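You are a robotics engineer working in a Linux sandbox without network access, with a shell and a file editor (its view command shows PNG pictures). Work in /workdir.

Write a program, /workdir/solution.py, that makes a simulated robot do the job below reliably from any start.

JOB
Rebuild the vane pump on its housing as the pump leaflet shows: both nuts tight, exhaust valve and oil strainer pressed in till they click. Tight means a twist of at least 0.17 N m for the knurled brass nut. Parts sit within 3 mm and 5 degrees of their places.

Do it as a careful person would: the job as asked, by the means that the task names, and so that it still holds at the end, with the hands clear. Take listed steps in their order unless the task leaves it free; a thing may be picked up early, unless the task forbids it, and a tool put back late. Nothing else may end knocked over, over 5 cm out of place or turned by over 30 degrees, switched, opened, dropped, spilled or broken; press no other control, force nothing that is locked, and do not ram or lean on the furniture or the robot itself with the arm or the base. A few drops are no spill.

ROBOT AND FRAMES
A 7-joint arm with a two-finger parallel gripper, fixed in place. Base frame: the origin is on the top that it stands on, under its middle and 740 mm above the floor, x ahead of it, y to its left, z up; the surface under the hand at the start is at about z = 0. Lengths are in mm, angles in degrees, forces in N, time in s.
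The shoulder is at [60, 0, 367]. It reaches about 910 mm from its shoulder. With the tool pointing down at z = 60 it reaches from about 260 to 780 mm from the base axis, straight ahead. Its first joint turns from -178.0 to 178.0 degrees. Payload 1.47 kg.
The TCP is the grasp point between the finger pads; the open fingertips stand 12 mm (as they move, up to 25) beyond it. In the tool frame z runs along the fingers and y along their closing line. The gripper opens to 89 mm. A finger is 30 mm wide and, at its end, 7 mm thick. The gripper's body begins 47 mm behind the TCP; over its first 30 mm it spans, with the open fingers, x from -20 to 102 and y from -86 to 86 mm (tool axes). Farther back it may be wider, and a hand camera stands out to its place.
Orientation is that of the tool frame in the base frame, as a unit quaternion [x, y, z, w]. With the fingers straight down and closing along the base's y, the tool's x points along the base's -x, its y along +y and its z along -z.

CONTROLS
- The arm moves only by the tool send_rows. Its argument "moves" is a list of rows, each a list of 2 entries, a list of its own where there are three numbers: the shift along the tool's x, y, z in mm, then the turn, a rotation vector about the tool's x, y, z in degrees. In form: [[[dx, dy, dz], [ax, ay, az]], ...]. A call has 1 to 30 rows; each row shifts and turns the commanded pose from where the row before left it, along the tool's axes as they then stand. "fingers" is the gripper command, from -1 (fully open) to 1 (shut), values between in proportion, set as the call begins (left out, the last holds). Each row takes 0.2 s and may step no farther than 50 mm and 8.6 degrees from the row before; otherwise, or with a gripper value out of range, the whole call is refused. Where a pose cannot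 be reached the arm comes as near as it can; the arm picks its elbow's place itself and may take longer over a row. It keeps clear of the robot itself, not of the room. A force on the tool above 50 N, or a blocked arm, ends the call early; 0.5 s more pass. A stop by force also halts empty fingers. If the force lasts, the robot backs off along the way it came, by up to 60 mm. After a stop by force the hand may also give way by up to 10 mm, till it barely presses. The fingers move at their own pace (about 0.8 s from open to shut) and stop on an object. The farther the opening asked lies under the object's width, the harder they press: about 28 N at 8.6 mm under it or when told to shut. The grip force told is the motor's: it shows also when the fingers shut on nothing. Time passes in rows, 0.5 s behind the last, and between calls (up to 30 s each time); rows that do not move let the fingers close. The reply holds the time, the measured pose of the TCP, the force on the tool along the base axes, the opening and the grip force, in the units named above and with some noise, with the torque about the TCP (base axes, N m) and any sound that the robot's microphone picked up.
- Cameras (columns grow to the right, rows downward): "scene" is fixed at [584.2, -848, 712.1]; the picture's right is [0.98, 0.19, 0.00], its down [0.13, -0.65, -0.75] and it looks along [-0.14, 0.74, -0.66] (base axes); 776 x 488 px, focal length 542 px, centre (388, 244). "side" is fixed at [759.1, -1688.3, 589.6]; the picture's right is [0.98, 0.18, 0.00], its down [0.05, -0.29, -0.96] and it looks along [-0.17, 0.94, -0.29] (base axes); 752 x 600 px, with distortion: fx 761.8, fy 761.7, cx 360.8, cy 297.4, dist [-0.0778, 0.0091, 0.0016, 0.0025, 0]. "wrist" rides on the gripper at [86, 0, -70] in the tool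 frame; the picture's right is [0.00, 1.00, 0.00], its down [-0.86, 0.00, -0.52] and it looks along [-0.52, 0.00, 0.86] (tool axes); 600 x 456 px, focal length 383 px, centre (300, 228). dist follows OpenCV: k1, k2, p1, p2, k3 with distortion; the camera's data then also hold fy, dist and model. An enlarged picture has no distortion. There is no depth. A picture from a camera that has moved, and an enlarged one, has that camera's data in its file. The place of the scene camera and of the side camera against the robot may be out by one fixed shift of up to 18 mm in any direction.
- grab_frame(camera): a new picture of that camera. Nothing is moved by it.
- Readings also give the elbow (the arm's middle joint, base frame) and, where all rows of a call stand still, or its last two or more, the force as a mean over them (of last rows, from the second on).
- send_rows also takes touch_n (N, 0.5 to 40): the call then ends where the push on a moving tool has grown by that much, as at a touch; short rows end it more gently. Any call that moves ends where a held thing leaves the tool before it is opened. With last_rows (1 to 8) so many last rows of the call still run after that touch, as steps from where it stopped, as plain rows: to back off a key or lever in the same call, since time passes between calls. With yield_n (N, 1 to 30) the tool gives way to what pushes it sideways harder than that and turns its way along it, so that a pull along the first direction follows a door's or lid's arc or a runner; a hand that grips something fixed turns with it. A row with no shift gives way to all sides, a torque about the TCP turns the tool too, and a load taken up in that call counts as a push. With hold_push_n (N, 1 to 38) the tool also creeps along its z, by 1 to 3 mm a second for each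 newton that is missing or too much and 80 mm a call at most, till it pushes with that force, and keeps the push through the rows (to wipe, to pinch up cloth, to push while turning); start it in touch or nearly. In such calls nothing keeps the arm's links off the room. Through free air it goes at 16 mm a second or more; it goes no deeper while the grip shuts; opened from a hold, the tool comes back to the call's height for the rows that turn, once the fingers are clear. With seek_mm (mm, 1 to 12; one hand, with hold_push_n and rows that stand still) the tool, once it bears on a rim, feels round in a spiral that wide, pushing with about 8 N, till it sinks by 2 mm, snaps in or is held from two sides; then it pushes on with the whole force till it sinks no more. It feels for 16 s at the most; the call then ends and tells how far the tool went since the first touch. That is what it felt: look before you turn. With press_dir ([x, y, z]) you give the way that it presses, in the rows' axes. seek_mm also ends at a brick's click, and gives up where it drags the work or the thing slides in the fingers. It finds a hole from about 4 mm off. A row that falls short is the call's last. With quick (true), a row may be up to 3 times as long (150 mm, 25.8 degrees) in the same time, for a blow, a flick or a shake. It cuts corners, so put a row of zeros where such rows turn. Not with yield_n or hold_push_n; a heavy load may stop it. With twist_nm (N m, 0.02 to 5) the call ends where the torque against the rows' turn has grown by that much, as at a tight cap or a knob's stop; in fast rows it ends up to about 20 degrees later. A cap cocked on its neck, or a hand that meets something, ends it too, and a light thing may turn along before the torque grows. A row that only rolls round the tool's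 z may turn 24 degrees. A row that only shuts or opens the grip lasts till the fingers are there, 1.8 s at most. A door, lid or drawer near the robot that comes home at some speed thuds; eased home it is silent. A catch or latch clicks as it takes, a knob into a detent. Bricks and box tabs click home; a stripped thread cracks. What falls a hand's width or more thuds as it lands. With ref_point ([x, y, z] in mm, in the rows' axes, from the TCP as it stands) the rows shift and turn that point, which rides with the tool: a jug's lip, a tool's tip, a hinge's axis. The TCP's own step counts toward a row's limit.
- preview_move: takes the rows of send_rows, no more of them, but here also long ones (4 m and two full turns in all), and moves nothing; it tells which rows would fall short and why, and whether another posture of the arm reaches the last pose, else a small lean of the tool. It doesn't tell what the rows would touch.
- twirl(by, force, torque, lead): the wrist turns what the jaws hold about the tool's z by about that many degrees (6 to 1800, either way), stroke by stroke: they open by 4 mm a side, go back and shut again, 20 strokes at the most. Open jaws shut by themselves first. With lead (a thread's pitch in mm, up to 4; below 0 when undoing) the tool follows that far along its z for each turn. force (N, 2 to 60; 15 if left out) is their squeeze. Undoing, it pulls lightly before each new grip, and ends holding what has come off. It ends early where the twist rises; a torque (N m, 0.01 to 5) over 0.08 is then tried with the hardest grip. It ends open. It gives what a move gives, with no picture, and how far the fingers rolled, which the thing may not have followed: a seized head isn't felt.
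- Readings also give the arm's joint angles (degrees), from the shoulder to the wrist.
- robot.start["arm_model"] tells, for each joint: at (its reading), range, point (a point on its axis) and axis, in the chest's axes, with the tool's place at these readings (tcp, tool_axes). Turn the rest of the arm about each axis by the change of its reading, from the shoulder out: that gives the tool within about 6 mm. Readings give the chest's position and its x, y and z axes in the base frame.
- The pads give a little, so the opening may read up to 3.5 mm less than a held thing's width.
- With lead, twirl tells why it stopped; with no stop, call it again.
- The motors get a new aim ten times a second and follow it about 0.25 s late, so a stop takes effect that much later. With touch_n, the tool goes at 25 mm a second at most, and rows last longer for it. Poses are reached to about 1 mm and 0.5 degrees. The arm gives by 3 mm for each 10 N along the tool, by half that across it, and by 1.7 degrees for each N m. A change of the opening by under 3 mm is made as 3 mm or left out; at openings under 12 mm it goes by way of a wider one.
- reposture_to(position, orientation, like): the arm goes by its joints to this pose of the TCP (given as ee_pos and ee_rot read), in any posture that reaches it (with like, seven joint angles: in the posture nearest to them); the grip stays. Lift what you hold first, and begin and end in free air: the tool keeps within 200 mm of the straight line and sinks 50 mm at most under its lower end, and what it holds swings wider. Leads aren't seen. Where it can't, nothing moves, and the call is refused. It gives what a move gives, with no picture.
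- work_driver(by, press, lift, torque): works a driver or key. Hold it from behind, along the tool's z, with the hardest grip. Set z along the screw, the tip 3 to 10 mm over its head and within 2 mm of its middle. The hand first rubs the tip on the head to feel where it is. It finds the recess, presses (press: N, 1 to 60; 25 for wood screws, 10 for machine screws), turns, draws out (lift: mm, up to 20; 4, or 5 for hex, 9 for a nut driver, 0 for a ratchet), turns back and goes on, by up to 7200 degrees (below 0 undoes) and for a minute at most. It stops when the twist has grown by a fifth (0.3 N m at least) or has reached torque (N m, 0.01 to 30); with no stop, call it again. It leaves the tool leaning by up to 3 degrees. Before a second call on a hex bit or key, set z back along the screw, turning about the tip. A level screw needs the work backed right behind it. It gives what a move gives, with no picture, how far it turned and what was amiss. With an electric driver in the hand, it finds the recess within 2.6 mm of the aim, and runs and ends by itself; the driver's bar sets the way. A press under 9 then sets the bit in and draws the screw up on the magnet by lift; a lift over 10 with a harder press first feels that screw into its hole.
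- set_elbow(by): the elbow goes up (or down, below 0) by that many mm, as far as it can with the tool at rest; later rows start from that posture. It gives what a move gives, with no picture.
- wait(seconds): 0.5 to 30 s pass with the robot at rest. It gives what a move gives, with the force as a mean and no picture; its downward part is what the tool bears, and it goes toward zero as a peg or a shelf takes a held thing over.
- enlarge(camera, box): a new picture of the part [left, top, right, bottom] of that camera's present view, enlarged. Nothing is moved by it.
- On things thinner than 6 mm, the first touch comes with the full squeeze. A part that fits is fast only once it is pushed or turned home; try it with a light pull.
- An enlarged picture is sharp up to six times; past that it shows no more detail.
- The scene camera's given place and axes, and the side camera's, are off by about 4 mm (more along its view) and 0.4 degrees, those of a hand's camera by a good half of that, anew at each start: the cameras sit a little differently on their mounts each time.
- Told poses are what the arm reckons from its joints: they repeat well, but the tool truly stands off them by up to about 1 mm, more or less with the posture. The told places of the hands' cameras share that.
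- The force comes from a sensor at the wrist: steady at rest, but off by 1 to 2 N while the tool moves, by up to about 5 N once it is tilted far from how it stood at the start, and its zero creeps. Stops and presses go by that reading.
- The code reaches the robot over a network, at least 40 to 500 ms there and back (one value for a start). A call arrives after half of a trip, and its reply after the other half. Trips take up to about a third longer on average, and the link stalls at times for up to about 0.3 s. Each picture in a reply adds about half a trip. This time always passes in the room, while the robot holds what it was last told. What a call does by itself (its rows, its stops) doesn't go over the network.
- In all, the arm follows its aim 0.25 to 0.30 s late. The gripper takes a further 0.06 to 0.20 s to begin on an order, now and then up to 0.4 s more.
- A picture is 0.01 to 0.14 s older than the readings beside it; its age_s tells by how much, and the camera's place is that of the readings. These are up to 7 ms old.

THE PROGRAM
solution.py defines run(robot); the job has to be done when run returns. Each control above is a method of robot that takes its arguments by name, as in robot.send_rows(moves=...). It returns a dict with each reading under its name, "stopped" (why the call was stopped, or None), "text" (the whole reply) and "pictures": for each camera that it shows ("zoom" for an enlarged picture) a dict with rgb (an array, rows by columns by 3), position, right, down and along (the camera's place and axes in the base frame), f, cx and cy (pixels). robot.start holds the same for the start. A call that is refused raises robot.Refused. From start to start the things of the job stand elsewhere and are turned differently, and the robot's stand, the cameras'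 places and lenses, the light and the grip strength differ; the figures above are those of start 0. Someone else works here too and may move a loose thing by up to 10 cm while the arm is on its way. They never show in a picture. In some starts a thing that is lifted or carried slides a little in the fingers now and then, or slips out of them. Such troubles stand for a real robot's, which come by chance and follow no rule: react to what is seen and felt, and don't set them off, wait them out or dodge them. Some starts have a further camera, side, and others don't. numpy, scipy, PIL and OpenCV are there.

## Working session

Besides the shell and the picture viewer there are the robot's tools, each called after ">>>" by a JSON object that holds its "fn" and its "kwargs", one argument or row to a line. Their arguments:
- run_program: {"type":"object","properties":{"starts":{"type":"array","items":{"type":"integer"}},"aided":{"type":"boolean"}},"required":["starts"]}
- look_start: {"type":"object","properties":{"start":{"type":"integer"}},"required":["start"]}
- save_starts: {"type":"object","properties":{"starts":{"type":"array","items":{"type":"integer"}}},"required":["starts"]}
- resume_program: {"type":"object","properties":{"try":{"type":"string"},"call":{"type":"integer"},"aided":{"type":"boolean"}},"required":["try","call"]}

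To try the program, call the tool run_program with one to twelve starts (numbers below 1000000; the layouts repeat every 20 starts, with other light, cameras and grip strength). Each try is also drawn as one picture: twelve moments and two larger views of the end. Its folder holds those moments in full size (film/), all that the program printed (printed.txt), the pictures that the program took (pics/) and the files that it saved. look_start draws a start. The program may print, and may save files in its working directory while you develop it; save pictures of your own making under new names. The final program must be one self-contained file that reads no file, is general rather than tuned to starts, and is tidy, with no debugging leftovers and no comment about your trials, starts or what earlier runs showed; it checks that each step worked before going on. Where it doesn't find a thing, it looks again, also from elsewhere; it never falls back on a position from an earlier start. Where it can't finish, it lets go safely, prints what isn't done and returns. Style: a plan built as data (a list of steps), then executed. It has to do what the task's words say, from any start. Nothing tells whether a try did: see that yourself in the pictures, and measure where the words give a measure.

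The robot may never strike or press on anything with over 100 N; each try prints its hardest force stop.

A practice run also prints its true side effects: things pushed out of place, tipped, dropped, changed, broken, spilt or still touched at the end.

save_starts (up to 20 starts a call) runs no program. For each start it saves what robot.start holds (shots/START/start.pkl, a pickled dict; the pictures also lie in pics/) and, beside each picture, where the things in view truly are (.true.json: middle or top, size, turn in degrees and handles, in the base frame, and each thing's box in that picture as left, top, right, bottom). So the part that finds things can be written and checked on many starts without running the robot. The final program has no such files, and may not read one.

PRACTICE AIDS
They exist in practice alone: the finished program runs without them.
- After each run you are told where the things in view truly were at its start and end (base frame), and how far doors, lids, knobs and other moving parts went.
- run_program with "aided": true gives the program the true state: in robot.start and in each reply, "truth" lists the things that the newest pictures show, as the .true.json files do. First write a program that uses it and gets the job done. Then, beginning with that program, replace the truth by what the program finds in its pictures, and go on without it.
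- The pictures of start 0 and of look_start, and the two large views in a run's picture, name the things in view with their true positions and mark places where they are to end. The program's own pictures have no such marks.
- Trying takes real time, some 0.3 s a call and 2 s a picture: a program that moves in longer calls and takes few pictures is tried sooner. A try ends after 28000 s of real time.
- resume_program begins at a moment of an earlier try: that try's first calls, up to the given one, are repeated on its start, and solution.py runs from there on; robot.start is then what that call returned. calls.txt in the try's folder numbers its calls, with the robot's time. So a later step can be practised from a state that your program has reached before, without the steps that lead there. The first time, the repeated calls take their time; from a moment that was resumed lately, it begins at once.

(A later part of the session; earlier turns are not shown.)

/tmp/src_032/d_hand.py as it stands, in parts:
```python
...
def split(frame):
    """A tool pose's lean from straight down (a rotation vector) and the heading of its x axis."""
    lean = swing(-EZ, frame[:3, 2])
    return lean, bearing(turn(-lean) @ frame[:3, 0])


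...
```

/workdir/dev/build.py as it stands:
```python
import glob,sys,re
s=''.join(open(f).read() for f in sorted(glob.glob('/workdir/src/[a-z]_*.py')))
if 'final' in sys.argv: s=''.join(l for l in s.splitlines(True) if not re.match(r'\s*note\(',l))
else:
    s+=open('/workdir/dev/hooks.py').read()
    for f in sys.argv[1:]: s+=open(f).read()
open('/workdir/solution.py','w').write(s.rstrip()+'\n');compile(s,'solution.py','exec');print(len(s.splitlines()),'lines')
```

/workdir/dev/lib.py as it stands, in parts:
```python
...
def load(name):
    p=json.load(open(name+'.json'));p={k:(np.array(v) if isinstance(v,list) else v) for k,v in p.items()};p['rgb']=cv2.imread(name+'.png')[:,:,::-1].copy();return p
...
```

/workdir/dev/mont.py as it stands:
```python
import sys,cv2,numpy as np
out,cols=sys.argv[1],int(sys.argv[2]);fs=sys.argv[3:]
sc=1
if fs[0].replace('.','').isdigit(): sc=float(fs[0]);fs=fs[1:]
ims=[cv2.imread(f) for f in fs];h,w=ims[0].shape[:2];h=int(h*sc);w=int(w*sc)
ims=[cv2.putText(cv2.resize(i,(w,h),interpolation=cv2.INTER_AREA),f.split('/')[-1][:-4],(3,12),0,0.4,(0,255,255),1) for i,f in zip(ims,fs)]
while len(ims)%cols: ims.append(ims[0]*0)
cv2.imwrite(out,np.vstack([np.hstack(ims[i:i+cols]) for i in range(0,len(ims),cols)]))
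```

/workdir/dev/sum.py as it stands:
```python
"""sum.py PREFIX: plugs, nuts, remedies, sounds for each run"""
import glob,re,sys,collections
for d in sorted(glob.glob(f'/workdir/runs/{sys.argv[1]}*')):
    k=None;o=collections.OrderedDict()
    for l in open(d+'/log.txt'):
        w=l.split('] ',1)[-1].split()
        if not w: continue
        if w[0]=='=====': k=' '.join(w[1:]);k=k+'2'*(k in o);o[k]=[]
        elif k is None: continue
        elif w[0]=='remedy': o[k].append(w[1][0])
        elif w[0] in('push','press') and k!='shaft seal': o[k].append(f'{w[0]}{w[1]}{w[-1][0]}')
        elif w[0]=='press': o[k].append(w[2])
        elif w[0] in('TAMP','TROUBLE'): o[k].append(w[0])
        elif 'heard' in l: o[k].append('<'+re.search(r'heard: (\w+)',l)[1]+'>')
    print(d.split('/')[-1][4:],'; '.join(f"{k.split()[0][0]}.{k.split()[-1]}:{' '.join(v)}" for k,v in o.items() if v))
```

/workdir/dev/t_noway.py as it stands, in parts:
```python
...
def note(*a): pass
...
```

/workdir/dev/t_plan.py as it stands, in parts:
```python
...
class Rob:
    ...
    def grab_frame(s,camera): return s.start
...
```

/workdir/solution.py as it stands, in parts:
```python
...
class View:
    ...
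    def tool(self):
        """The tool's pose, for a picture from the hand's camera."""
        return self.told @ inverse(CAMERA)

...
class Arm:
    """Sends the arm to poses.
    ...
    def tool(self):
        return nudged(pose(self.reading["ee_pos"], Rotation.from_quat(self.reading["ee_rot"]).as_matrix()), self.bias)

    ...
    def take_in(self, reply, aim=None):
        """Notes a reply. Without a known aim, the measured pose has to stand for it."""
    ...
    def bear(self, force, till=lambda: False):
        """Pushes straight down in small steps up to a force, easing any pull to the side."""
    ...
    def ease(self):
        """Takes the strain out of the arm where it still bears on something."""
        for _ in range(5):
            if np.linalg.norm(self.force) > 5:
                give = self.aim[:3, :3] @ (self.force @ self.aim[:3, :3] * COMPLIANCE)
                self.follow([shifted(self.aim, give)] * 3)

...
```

View /workdir/runs/032_start105/film.png

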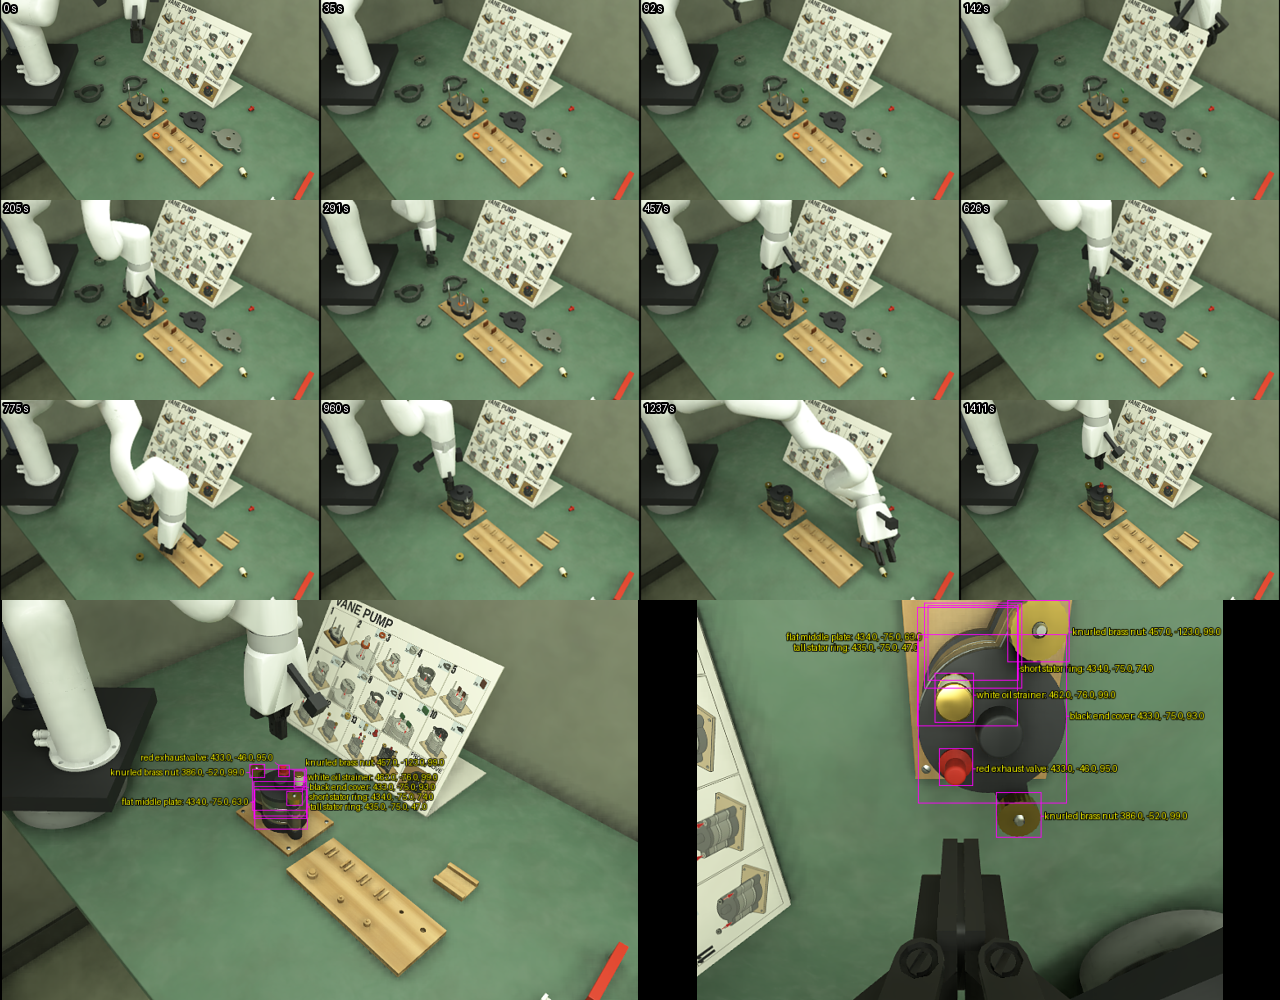

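```bash
cd /workdir && cat > dev/ends.py <<'E'
import sys,glob,cv2,numpy as np
ims=[]
for d in sorted(glob.glob('/workdir/runs/%s_start*'%sys.argv[1]))[int(sys.argv[2]):int(sys.argv[3])]:
    im=cv2.imread(d+'/film.png')[600:,640:].copy();im=cv2.resize(im,(640,400));cv2.putText(im,d[-3:],(2,390),0,0.8,(255,255,255),2);ims.append(im)
while len(ims)%2: ims.append(ims[0]*0)
cv2.imwrite(sys.argv[4],np.vstack([np.hstack(ims[i:i+2]) for i in range(0,len(ims),2)]))
E
python3 dev/ends.py 032 0 6 v/e1.png; python3 dev/ends.py 032 6 12 v/e2.png
python3 - <<'E'
import glob,cv2,numpy as np
d='/workdir/runs/032_start105/'
t=[l.split()[1] for l in open(d+'calls.txt') if 'enlarge' in l]
fs=sorted(glob.glob(d+'pics/*_zoom.png'),key=lambda f:int(f.split('/')[-1].split('_')[0]))
print(len(t),len(fs))
ims=[]
for a,f in zip(t,fs):
    if 660<float(a)<775:
        im=cv2.resize(cv2.imread(f),(320,243));cv2.putText(im,a,(2,20),0,0.6,(0,255,255),2);ims.append(im)
while len(ims)%4: ims.append(ims[0]*0)
cv2.imwrite('/workdir/v/m.png',np.vstack([np.hstack(ims[i:i+4]) for i in range(0,len(ims),4)]))
E
```

```text
96 96
```

View /workdir/v/m.png

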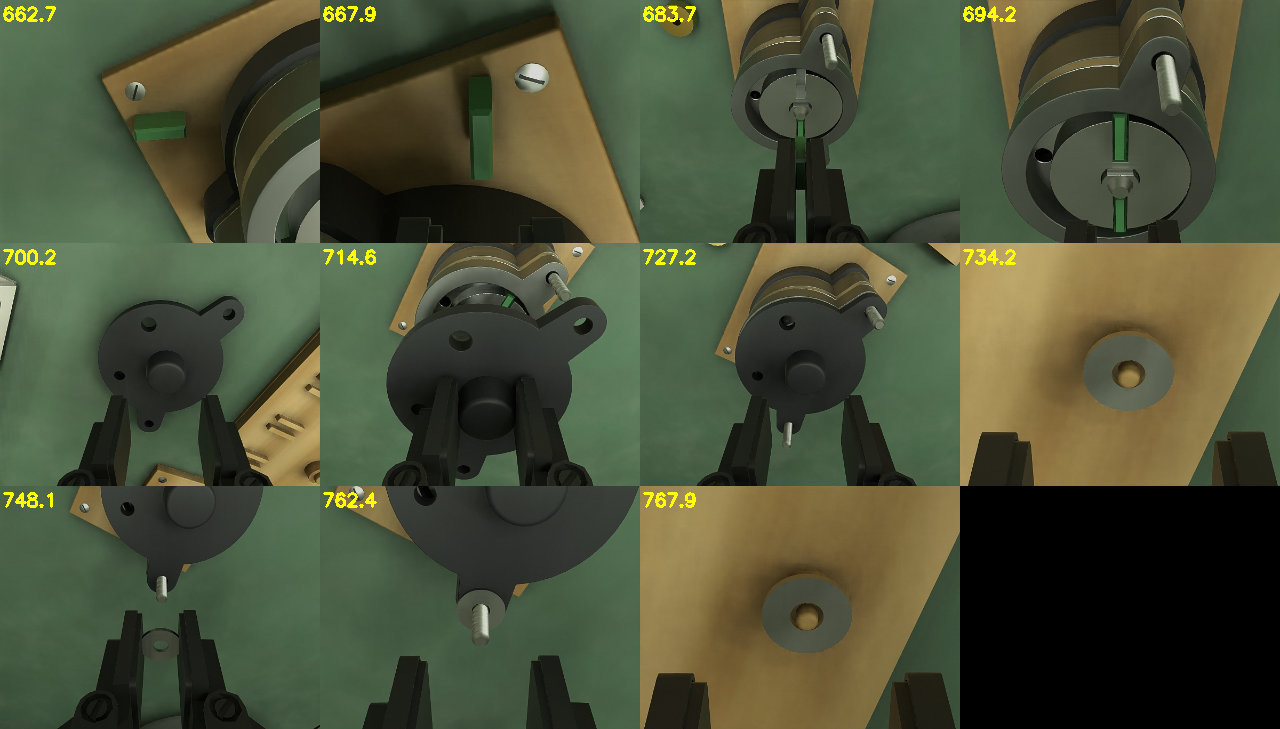

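View /workdir/v/e1.png

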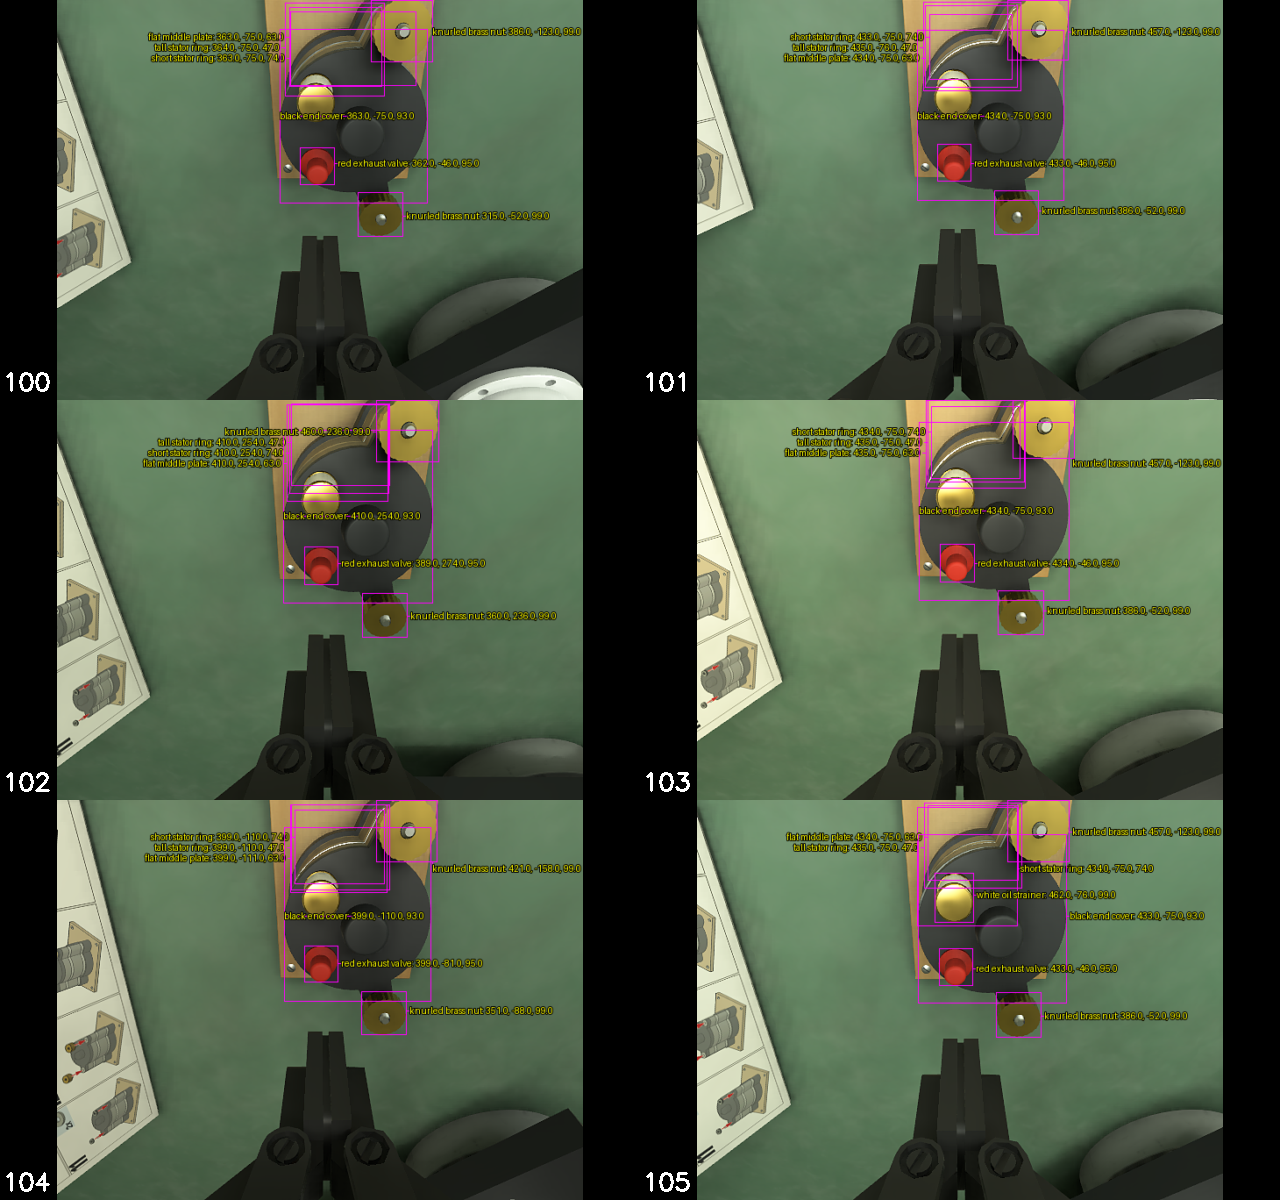

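View /workdir/v/e2.png

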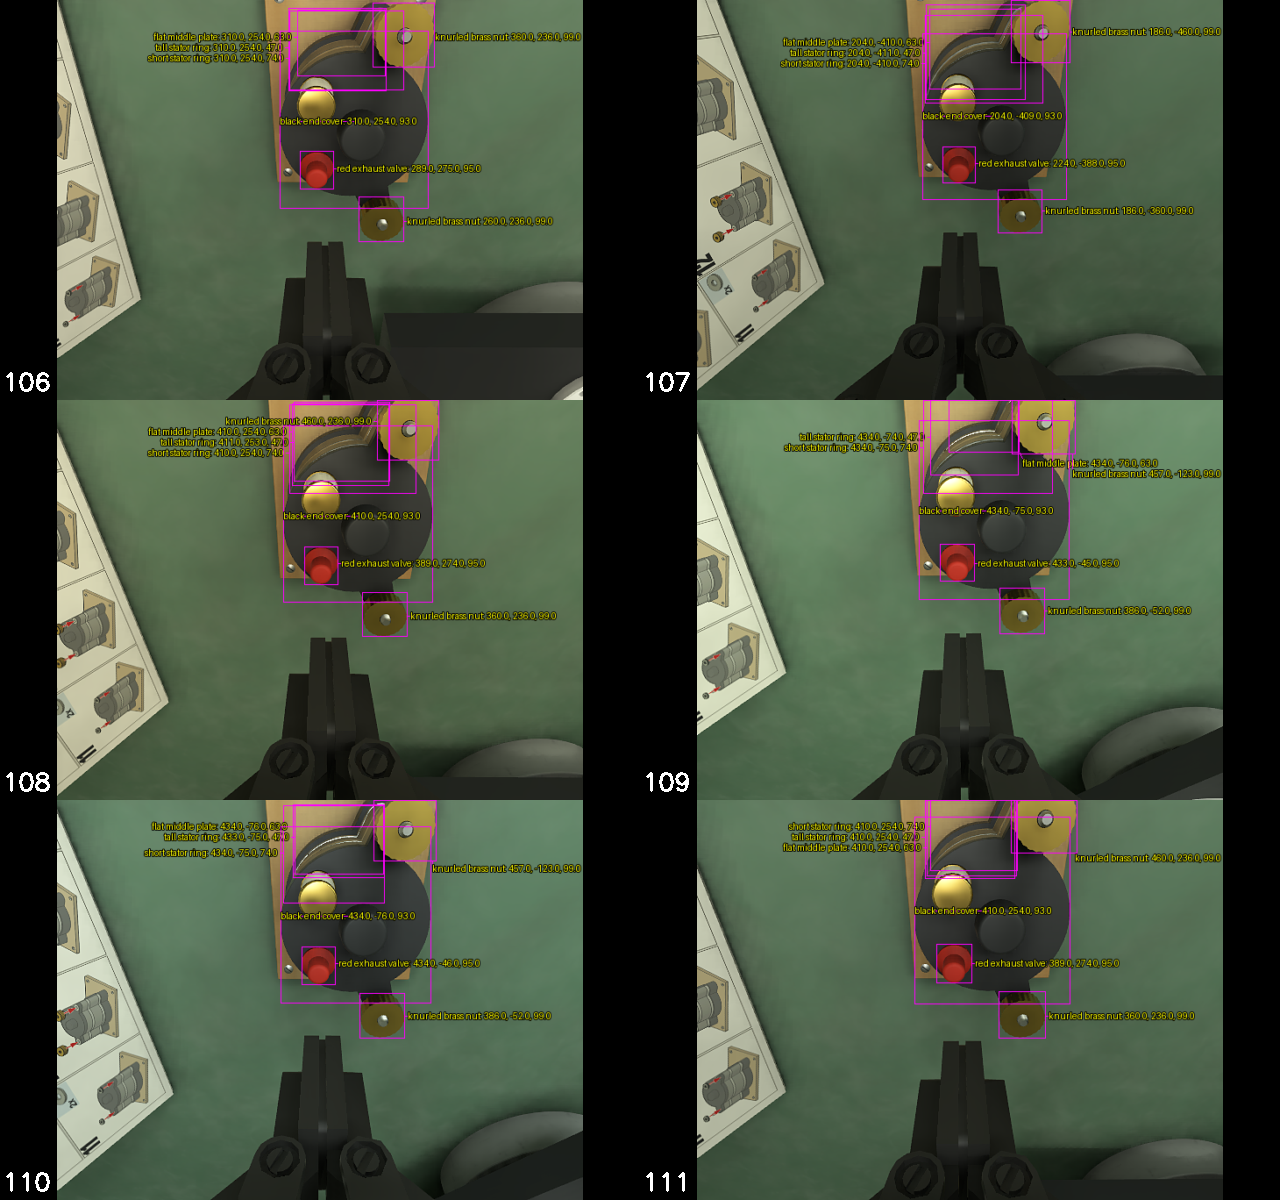

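```bash
cd /workdir
cat > dev/tpic.py <<'E'
import glob,cv2,numpy as np,sys
d='/workdir/runs/%s/'%sys.argv[1]
t=[l.split()[:2] for l in open(d+'calls.txt') if 'enlarge' in l]
fs=sorted(glob.glob(d+'pics/*_zoom.png'),key=lambda f:int(f.split('/')[-1].split('_')[0]))
ims=[]
for (n,a),f in zip(t,fs):
    if float(sys.argv[2])<float(a)<float(sys.argv[3]):
        im=cv2.resize(cv2.imread(f),(256,195),interpolation=cv2.INTER_AREA);cv2.putText(im,n+' '+a,(2,16),0,0.5,(0,255,255),1);ims.append(im)
print(len(ims))
while len(ims)%5: ims.append(ims[0]*0)
cv2.imwrite('/workdir/v/m.png',np.vstack([np.hstack(ims[i:i+5]) for i in range(0,len(ims),5)]))
E
python3 dev/tpic.py 032_start107 1400 2000; sed -n '775,860p' runs/032_start107/calls.txt | awk '{printf "%s:%s:%s ", $1,$2,substr($4,1,4)}'
```

```text
44
775:1850.3:send 776:1851.6:send 777:1852.9:send 778:1854.7:send 779:1855.1:enla 780:1855.7:prev 781:1859.2:send 782:1859.4:enla 783:1860.1:prev 784:1866.0:send 785:1866.2:enla 786:1867.4:prev 787:1869.3:send 788:1869.5:enla 789:1870.3:prev 790:1874.2:send 791:1874.4:enla 792:1875.6:grab 793:1880.2:send 794:1880.5:prev 795:1883.2:send 796:1883.4:enla 797:1885.0:send 798:1888.1:send 799:1890.6:send 800:1892.9:send 801:1893.1:prev 802:1899.8:send 803:1900.7:send 804:1900.9:enla 805:1902.7:send 806:1905.8:send 807:1908.1:send 808:1909.8:send 809:1910.0:prev 810:1915.7:send 811:1915.9:enla 812:1916.8:prev 813:1921.3:send 814:1921.5:enla 815:1923.1:prev 816:1927.8:send 817:1929.3:repo 818:1929.5:enla 819:1931.8:send 820:1934.9:send 821:1937.4:send 822:1939.7:send 823:1939.9:prev 824:1946.6:send 825:1948.1:send 826:1948.2:enla 827:1950.3:send 828:1953.6:send 829:1954.7:send 830:1955.8:send 831:1956.9:send 832:1958.0:send 833:1959.1:send 834:1960.2:send 835:1961.7:send 836:1963.2:send 837:1964.5:send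 838:1966.6:send 839:1968.5:send 840:1970.9:send 841:1971.1:prev 842:1975.4:send 843:1977.2:send 844:1979.5:send 845:1981.0:send 846:1982.5:send 847:1984.1:send 848:1985.5:send 849:1987.0:send 850:1988.3:send 851:1989.6:send 852:1991.3:send 853:1991.5:enla 854:1993.5:send 
```

View /workdir/v/m.png

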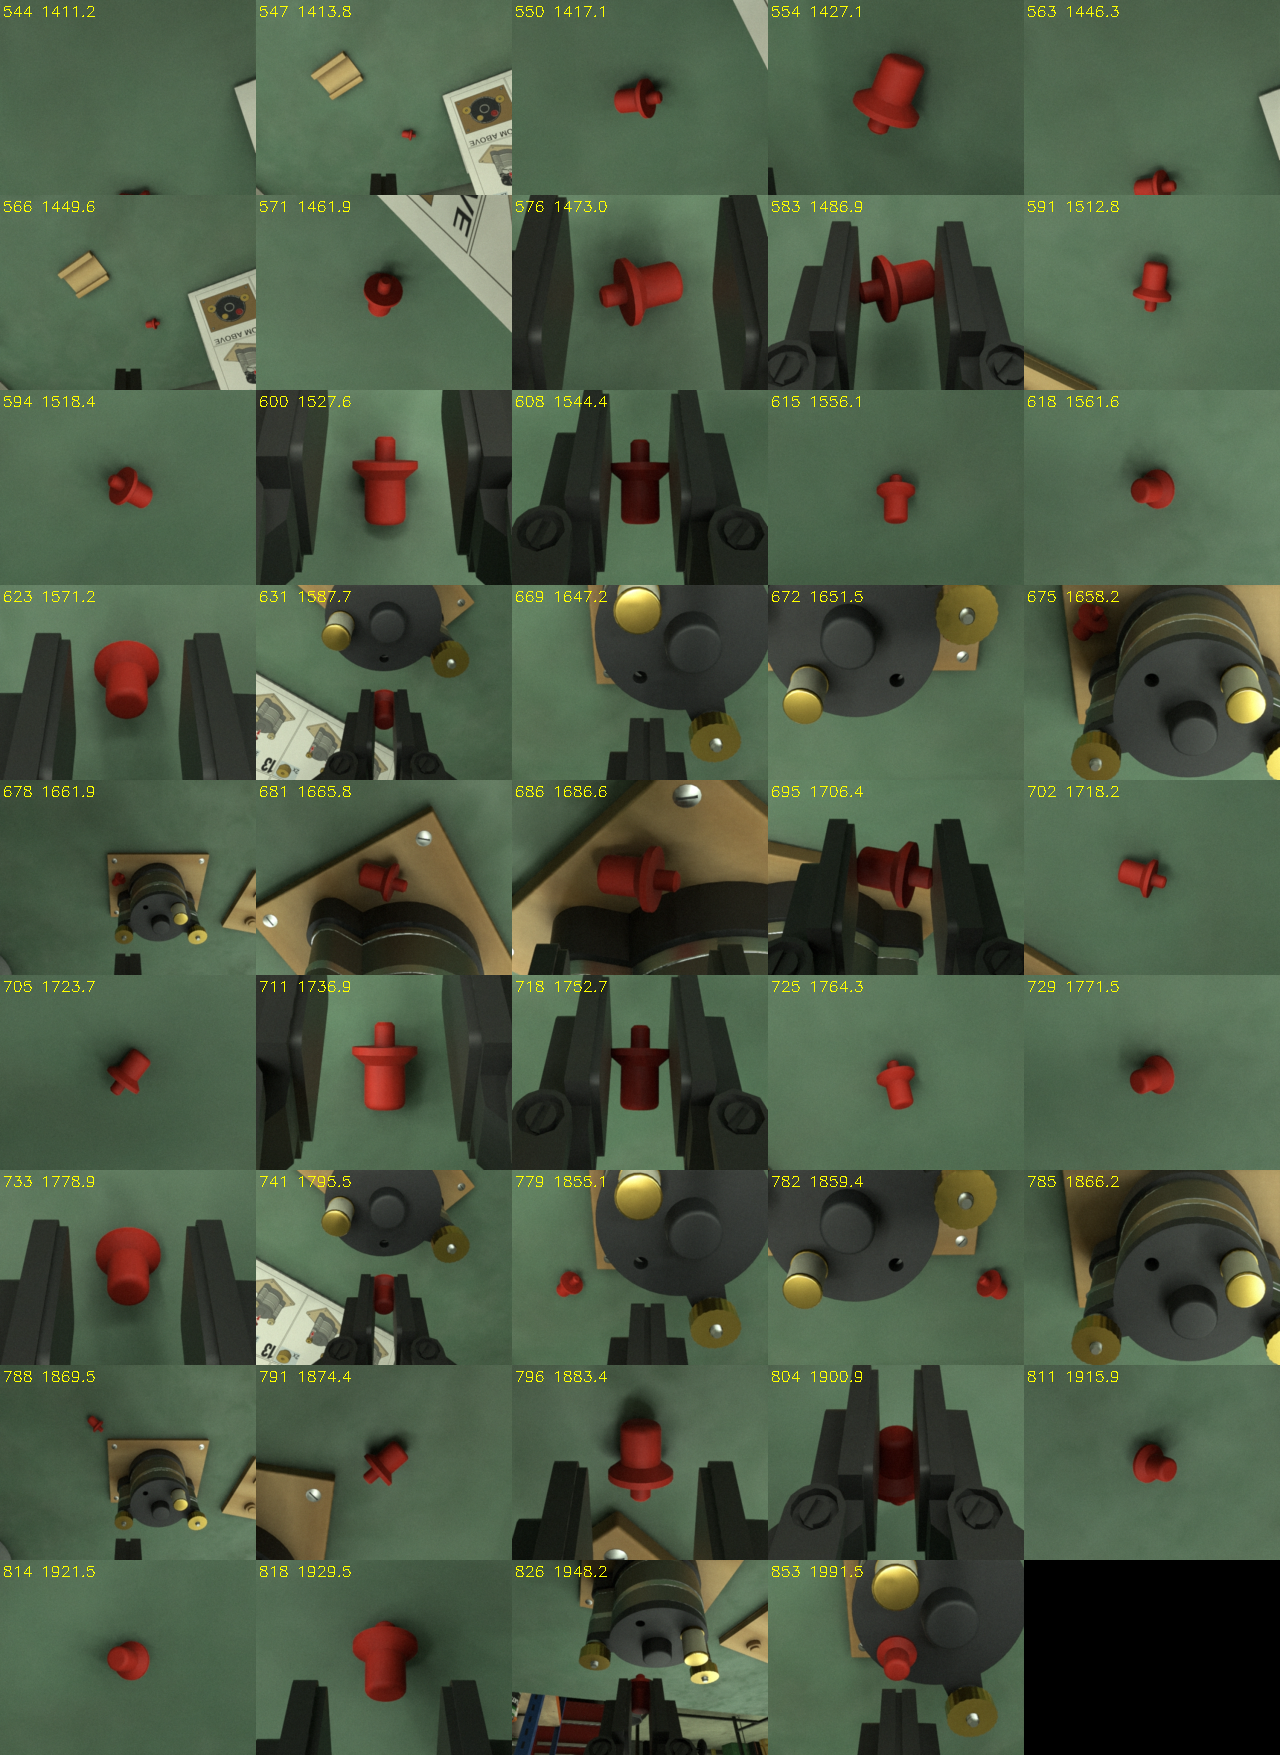

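```bash
cd /workdir
awk 'NR>1{d=$2-p} {p=$2} ($1>=623&&$1<=669)||($1>=741&&$1<=779){printf "%s:%.1f%s ", $1,d,($4=="send_rows"?"":substr($4,1,4))}' runs/032_start107/calls.txt; echo; head -3 runs/032_start107/calls.txt; cat dev/hooks.py | head -40; cat dev/resume.sh; python3 dev/sum.py 026 | cut -c1-250 | head -40
```

```text
623:0.2enla 624:2.3 625:3.3 626:2.4 627:2.4 628:0.2prev 629:4.3 630:1.5repo 631:0.1enla 632:2.1 633:3.1 634:1.6 635:1.5 636:1.5 637:1.5 638:1.5 639:1.5 640:1.5 641:1.5 642:1.3 643:1.2 644:1.3 645:2.2 646:1.8 647:2.5 648:0.2prev 649:2.3 650:1.6 651:2.4 652:1.4 653:1.5 654:1.5 655:1.5 656:1.5 657:1.4 658:1.5 659:1.6 660:1.5 661:1.5 662:1.4 663:1.5 664:1.5 665:1.5 666:1.3 667:1.3 668:1.8 669:0.2enla 741:0.1enla 742:2.0 743:3.2 744:1.5 745:1.5 746:1.5 747:1.5 748:1.5 749:1.5 750:1.5 751:1.5 752:1.3 753:1.3 754:1.2 755:2.5 756:1.7 757:2.5 758:0.2prev 759:2.3 760:1.5 761:2.2 762:1.5 763:1.5 764:1.5 765:1.5 766:1.5 767:1.4 768:1.5 769:1.5 770:1.5 771:1.5 772:1.5 773:1.5 774:1.5 775:1.5 776:1.3 777:1.3 778:1.8 779:0.4enla 
1 0.1 s grab_frame
2 4.7 s preview_move
3 7.4 s send_rows

# ======== DEV HOOKS
import time as _time, pickle as _pickle, traceback as _tb
np.set_printoptions(precision=2,suppress=True,linewidth=220)
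_log=open('log.txt','w');_calls=open('rcalls.txt','w');_S=dict(n=0,t0=_time.time(),t=0,views=[])
def note(*a):
    if a and isinstance(a[-1],Fitter):
        f=a[-1];b=f.bench;a=a[:-1]
        _S.setdefault('states',{})[_S['n']]=dict(aim=f.arm.aim,error=f.eyes.wrist.error.copy(),serror=f.eyes.scene.error.copy(),wb=f.eyes.wrist.bench,sb=f.eyes.scene.bench,pump=b.pump,tray=b.tray,leaflet=b.leaflet,fence=vars(b.fence),posts=b.posts,bias=f.arm.bias,promise=np.float16(f.finder.promise),
            loose=[(p.kind.name,p.frame,p.quality,getattr(p.view,'call',None),p.sure) for p in b.loose],fitted=[(p.kind.name,p.frame,p.quality) for p in b.fitted])
        _pickle.dump(_S['states'],open('states.pkl','wb'))
    print(f"[{_S['n']} {_S['t']:.0f}s]",*[round(float(x),2) if isinstance(x,(float,np.floating)) else x for x in a],file=_log,flush=True)
class _Spy:
    def __init__(s,r): s._r=r;s.start=r.start;s.Refused=r.Refused
    def __getattr__(s,name):
        def call(**k):
            _S['n']+=1
            kk={a:b for a,b in k.items() if a!='moves'}
            if 'moves' in k: kk['rows']=len(k['moves']);kk['sum']=np.sum(k['moves'],0).round(1).ravel().tolist()
            try: r=getattr(s._r,name)(**k)
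            except s._r.Refused as e:
                print(_S['n'],name,kk,'REFUSED',e,file=_calls,flush=True);note('REFUSED',name,e);raise
            _S['t']=r.get('time_s',_S['t'])
            if r.get('truth'): _S['truth']=r['truth']
            skip=('stops so far','hardest press','taken','time_s','ee_','wrist_force','moment','opening','grasp_force','joint','elbow','chest','mean force')
            extra=[l for l in r['text'].split('\n') if not l.startswith(skip) and 'cx and cy' not in l]
            extra=' | '.join(extra).replace("the force on the tool changed by as much as was asked; the commanded pose now lies on the row's line, as far along as the tool got",'TOUCH')
            print(_S['n'],name,kk,*[r[x] for x in('ee_pos','wrist_force','moment','opening','grasp_force','joint angles') if x in r],extra,file=_calls,flush=True)
            if extra and not extra.endswith('TOUCH') and not (name=='preview_move' and 'would fall' not in extra): note('  >',name,extra[:260])
            return r
        return call
_snap=Eyes.snap
def _snap2(self,point,radius):
    v=_snap(self,point,radius);v.call=_S['n'];_S['views'].append(dict(call=_S['n'],tool=self.arm.tool,opening=self.arm.opening,point=point,radius=radius,error=self.wrist.error.copy(),bench=self.wrist.bench,told=v.told,f=v.focal,c=v.centre,
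        pump=self.bench.pump,tray=self.bench.tray,leaflet=self.bench.leaflet,loose=[(p.kind.name,p.frame) for p in self.bench.loose],fitted=[(p.kind.name,p.frame) for p in self.bench.fitted]))
    _pickle.dump(_S['views'],open('views.pkl','wb'));return v
Eyes.snap=_snap2
_run=run
def run(robot):
    if 'arm_model' in robot.start and not _S.get('resume'): _pickle.dump(robot.start,open('start.pkl','wb'))
#!/bin/bash
# dev/resume.sh RUN CALL : builds a solution.py that goes on from the state saved at that call
cat > /tmp/resume.py <<E
_S['resume']=1
def _run(robot):
    d='/workdir/runs/$1/';st=_pickle.load(open(d+'states.pkl','rb'))[$2];now=robot.start
    robot.start=_pickle.load(open(d+'start.pkl','rb'));_pickle.dump(robot.start,open('start.pkl','wb'));_S['n']=$2
    plan=make_plan();f=Fitter(robot,[s.kind for s in plan]);K={s.kind.name:s.kind for s in plan};b=f.bench
    f.arm.bias=st['bias'];f.arm.pictures=4;f.arm.take_in(robot.wait(seconds=.5))
    f.eyes.wrist.error,f.eyes.scene.error=st['error'],st['serror'];b.pump,b.tray,b.leaflet=st['pump'],st['tray'],st['leaflet'];f.finder.promise=np.float64(st['promise'])
    b.fence=Fence(np.eye(3),np.eye(4));vars(b.fence).update(st['fence']);b.posts=st['posts']
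    import glob,json
    fs=dict(zip([m['call'] for m in _pickle.load(open(d+'views.pkl','rb'))],sorted(glob.glob(d+'pics/*_zoom.png'),key=lambda f:int(f.split('/')[-1].split('_')[0]))))
    def vw(c):
        p=json.load(open(fs[c][:-4]+'.json'));p['rgb']=cv2.imread(fs[c])[:,:,::-1].copy();return View(p,f.eyes.wrist)
    b.loose=[Part(K[n],x,q,vw(c),su) for n,x,q,c,su in st['loose']];b.fitted=[Part(K[n],x,q) for n,x,q in st['fitted']]
    f.finder.take_stock=lambda:None
    execute(f,plan[len(b.fitted):${3:-99}])
E
python3 /workdir/dev/build.py /tmp/resume.py
start58 s.seal:w m w 34.25; t.rotor:w; t.ring:TROUBLE w; b.vane:<thud> TROUBLE; b.vane2:TROUBLE TROUBLE; s.rotor:w m w; w.washer2:w; k.nut2:w; o.strainer:push1.13F <snap> press114.69T; e.valve:w <snap> push-0.05T
start60 s.seal:w 34.41; t.rotor:w; t.ring:TROUBLE; s.rotor:<thud> TROUBLE w m w s; e.cover:TROUBLE TROUBLE; w.washer:w; w.washer2:w; k.nut:w; o.strainer:<snap> push-1.28T; e.valve:w m w <snap> push0.11T
start61 s.seal:w 34.52; s.rotor:TROUBLE; w.washer2:w; k.nut:w; o.strainer:w <snap> push-0.76T; e.valve:w <snap> push0.38T
start63 s.seal:w m w s 33.4; t.rotor:w m; t.ring:w m w s; m.plate:TROUBLE; s.rotor:w m w s; w.washer2:w; k.nut2:w; o.strainer:push-2.16F <snap> press114.05T; e.valve:w <snap> push0.53T
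start64 s.seal:33.74; t.rotor:w m w s; s.rotor:w; g.vane2:w; e.cover:TROUBLE; k.nut:w m w; o.strainer:push-1.01F <snap> press113.96T; e.valve:w <snap> push-0.35T
start65 s.seal:w 34.29; t.rotor:w m w; s.rotor:TROUBLE; w.washer:w; w.washer2:w; k.nut2:w; o.strainer:push-2.03F <snap> press114.31T; e.valve:w <snap> push-0.31T
start68 s.seal:w 33.54; t.rotor:w m w; t.ring:TROUBLE; m.plate:TROUBLE; w.washer:w; w.washer2:w; k.nut:w; o.strainer:<snap> push0.59T; e.valve:w <snap> push-0.7T
start69 s.seal:34.68; m.plate:w; s.rotor:w; w.washer:w; w.washer2:w; k.nut:w m; k.nut2:w m; o.strainer:<snap> push-1.31T; e.valve:<thud> TROUBLE w m w s <snap> push0.06T
start70 s.seal:w m w s 34.36; m.plate:w; w.washer:w; w.washer2:w; k.nut:w; k.nut2:w; o.strainer:push-2.13F <snap> press114.8T; e.valve:<snap> push-0.67T
start74 s.seal:34.32; t.ring:w; m.plate:w; s.rotor:w m w s; g.vane2:TROUBLE; w.washer:w m; k.nut:w; k.nut2:w; o.strainer:w <snap> push-0.07T; e.valve:w m w s <snap> push-1.14T
start76 s.seal:34.1; t.rotor:w m; t.ring:TROUBLE; s.ring:w m w; g.vane:TROUBLE; w.washer2:w; k.nut:w; k.nut2:w m w s; o.strainer:<snap> push-0.65T; e.valve:w <snap> push-0.62T
start77 s.seal:w m w 33.91; m.plate:w; s.rotor:w m w s; g.vane2:TROUBLE; w.washer:w; w.washer2:w; k.nut:w; k.nut2:w; o.strainer:w <snap> push-1.0T; e.valve:TROUBLE w <snap> push-0.9T
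```

```bash
cd /workdir
cat > /tmp/x.py <<'E'
_S['resume']=1
def _run(robot):
    now=robot.start;note(now['text'][:900])
    robot.start=_pickle.load(open('/workdir/shots/7/start.pkl','rb'))
    a=Arm(robot);a.take_in(robot.wait(seconds=.5))
    def tr(tag):
        t=robot.grab_frame(camera='scene')['truth'];t=t['things'] if isinstance(t,dict) else t
        note(tag,a.tool[:3,3],split(a.tool),a.force,a.opening,[x for x in t if 'valve' in x['name'] or ('cover' in x['name'] and tag=='now')])
    tr('now')
    def pics():
        for cam in ('scene','side'):
            try:
                p=robot.grab_frame(camera=cam)['pictures'][cam]
                l=(np.array([224,-388,100.])-p['position'])@np.column_stack([p['right'],p['down'],p['along']]);c=l[:2]/l[2]*p['f']+(p['cx'],p['cy'])
                robot.enlarge(camera=cam,box=[int(c[0]-40),int(c[1]-30),int(c[0]+40),int(c[1]+30)])
            except robot.Refused as e: note(e)
        robot.enlarge(camera='wrist',box=[200,230,400,382])
    pics()
    a.bear(26);tr('borne');pics()
    a.ease();tr('eased')
E
python3 dev/build.py /tmp/x.py; ls shots/7
```

```text
2564 lines
pics
start.pkl
```

>>> {"fn": "resume_program", "kwargs": {
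  "try": "032_start107",
  "call": 633,
  "aided": true
}}

```text
start 107: the program ran to its end; ended at 1607 s after 21 calls; force stops 0; side effects: vp exhaust is still touched; picture: runs/033_start107/film.png
truly, at the start (base frame, mm): orange shaft seal middle [141.0, -580.0, 23.0], turned -103.0 degrees; tall slotted rotor middle [45.0, -272.0, 13.0], turned 51.0 degrees; tall stator ring middle [240.0, -233.0, 13.0], turned 178.0 degrees; tall brown vane middle [201.0, -578.0, 25.0], turned -13.0 degrees; tall brown vane middle [192.0, -617.0, 25.0], turned -13.0 degrees; short slotted rotor middle [312.0, -110.0, 8.0], turned -83.0 degrees; short stator ring middle [468.0, -103.0, 8.0], turned -105.0 degrees; short green vane middle [321.0, -321.0, 8.0], turned 143.0 degrees; short green vane middle [334.0, -636.0, 8.0], turned 32.0 degrees; flat middle plate middle [320.0, -759.0, 15.0], turned -76.0 degrees; black end cover middle [308.0, -512.0, 11.0], turned 81.0 degrees; small steel washer middle [125.0, -648.0, 21.0], turned -103.0 degrees; small steel washer middle [111.0, -706.0, 21.0], turned -103.0 degrees; knurled brass nut middle [102.0, -364.0, 8.0], turned -121.0 degrees; knurled brass nut middle [84.0, -422.0, 8.0], turned -110.0 degrees; red exhaust valve middle [468.0, -697.0, 8.0], turned -110.0 degrees
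truly, at the end (base frame, mm): tall stator ring middle [204.0, -411.0, 47.0], turned -90.0 degrees; short stator ring middle [204.0, -410.0, 74.0], turned -90.0 degrees; flat middle plate middle [204.0, -410.0, 63.0], turned -90.0 degrees; black end cover middle [204.0, -410.0, 93.0], turned -90.0 degrees; small steel washer middle [186.0, -360.0, 91.0], turned -101.0 degrees; knurled brass nut middle [186.0, -360.0, 99.0], turned -73.0 degrees; knurled brass nut middle [186.0, -460.0, 99.0], turned -82.0 degrees; red exhaust valve middle [224.0, -388.0, 101.0], turned 71.0 degrees; white oil strainer middle [224.0, -430.0, 99.0], turned -50.0 degrees; pump leaflet middle [483.0, -404.0, 133.0], turned -86.0 degrees; pump parts board middle [150.0, -674.0, 12.0], turned -103.0 degrees; plate rest middle [317.0, -760.0, 6.0], turned -77.0 degrees
```

```bash
cd /workdir && cp /tmp/solution_032.py solution.py; cut -c1-420 runs/033_start107/log.txt; python3 dev/mont.py v/m.png 3 0.7 $(ls runs/033_start107/pics/*zoom.png | sort -t/ -k4 -n | tail -6); ls runs/033_start107/pics | tail -14
```

```text
[0 0s] time_s: 1592.7
ee_pos: [225.5, -387.9, 127.2]
ee_rot: [-0.385, 0.923, -0.009, -0.024]
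wrist_force: [-0.3, -0.2, 0.4]
moment: [0.06, -0.04, 0.01]
opening: 11.5
grasp_force: 26.5
joint angles: [-61.4, 12.7, -4.7, 140.0, -4.1, 26.4, 72.4]
elbow: [112.1, -104.1, 641.1]
joints allow a turn about the tool's z of: [150.0, -290.0]
chest position: [0.2, 0.0, 367.1]
chest axes: [[1.0, 0.0, 0.0], [0.0, 1.0, 0.0], [0.0, 0.0, 1.0]]
stopped in row 12: the force on the tool changed by as much as was asked; the commanded pose now lies on the row's line, as far along as the tool got
[2 1594s] now [ 225.5 -387.9  127.2] (array([-2.01,  2.14,  0.  ]), -134.71619981956542) [-0.3 -0.2  0.3] 11.5 [{'name': 'black end cover', 'centre': [204.0, -410.0, 93.0], 'size': [118.0, 81.0, 22.0], 'yaw': -90.0, 'tilt': 0, 'foot_top_z': [82.0, 104.0]}, {'name': 'red exhaust valve', 'centre': [223.0, -389.0, 102.0], 'size': [20.0, 20.0, 24.0], 'yaw': 71.0, 'tilt': 5, 'foot_top_z': [89.0, 115.0]}]
[8 1597s]     bear [ 0.2 -0.2  0. ] [-0.04 -0.02 -2.5 ] [-1.   1.2  4.6] 11.5
[9 1598s]     bear [ 0.3 -0.4  0. ] [-0.26  0.22 -5.  ] [-1.3  3.1 11. ] 11.5
[10 1600s]     bear [ 0.4 -0.7  0. ] [-0.56  0.79 -7.5 ] [-2.1  5.1 15.6] 11.5
[11 1601s]     bear [ 0.4 -0.4 -0.1] [-1.01  1.75 -9.79] [-2.4  4.6 20.4] 11.5
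[12 1603s]     bear [ 0.5 -0.3 -0.1] [ -1.5    2.51 -11.02] [-1.9  4.3 21.8] 11.5
[13 1604s]     bear [ 0.6 -0.3 -0.2] [ -1.98   3.17 -11.94] [-2.3  5.2 24.1] 11.5
[14 1604s] borne [ 226.1 -388.2  127. ] (array([-2.8 ,  1.94,  0.  ]), -134.67204811886566) [-2.3  5.2 24.1] 11.5 [{'name': 'red exhaust valve', 'centre': [224.0, -390.0, 102.0], 'size': [20.0, 20.0, 24.0], 'yaw': 71.0, 'tilt': 5, 'foot_top_z': [89.0, 115.0]}]
[21 1607s] eased [ 225.4 -386.7  126.6] (array([-2.97,  1.74,  0.  ]), -134.56625656769413) [ 2.2 -4.   1.3] 11.5 [{'name': 'red exhaust valve', 'centre': [224.0, -388.0, 101.0], 'size': [20.0, 20.0, 24.0], 'yaw': 71.0, 'tilt': 2, 'foot_top_z': [89.0, 114.0]}]
[21 1607s] real 1434 cpu 2 pics 0
708_scene.json
708_scene.png
709_scene.json
709_scene.png
710_zoom.json
710_zoom.png
711_side.json
711_side.png
712_zoom.json
712_zoom.png
713_zoom.json
713_zoom.png
715_scene.json
715_scene.png
```

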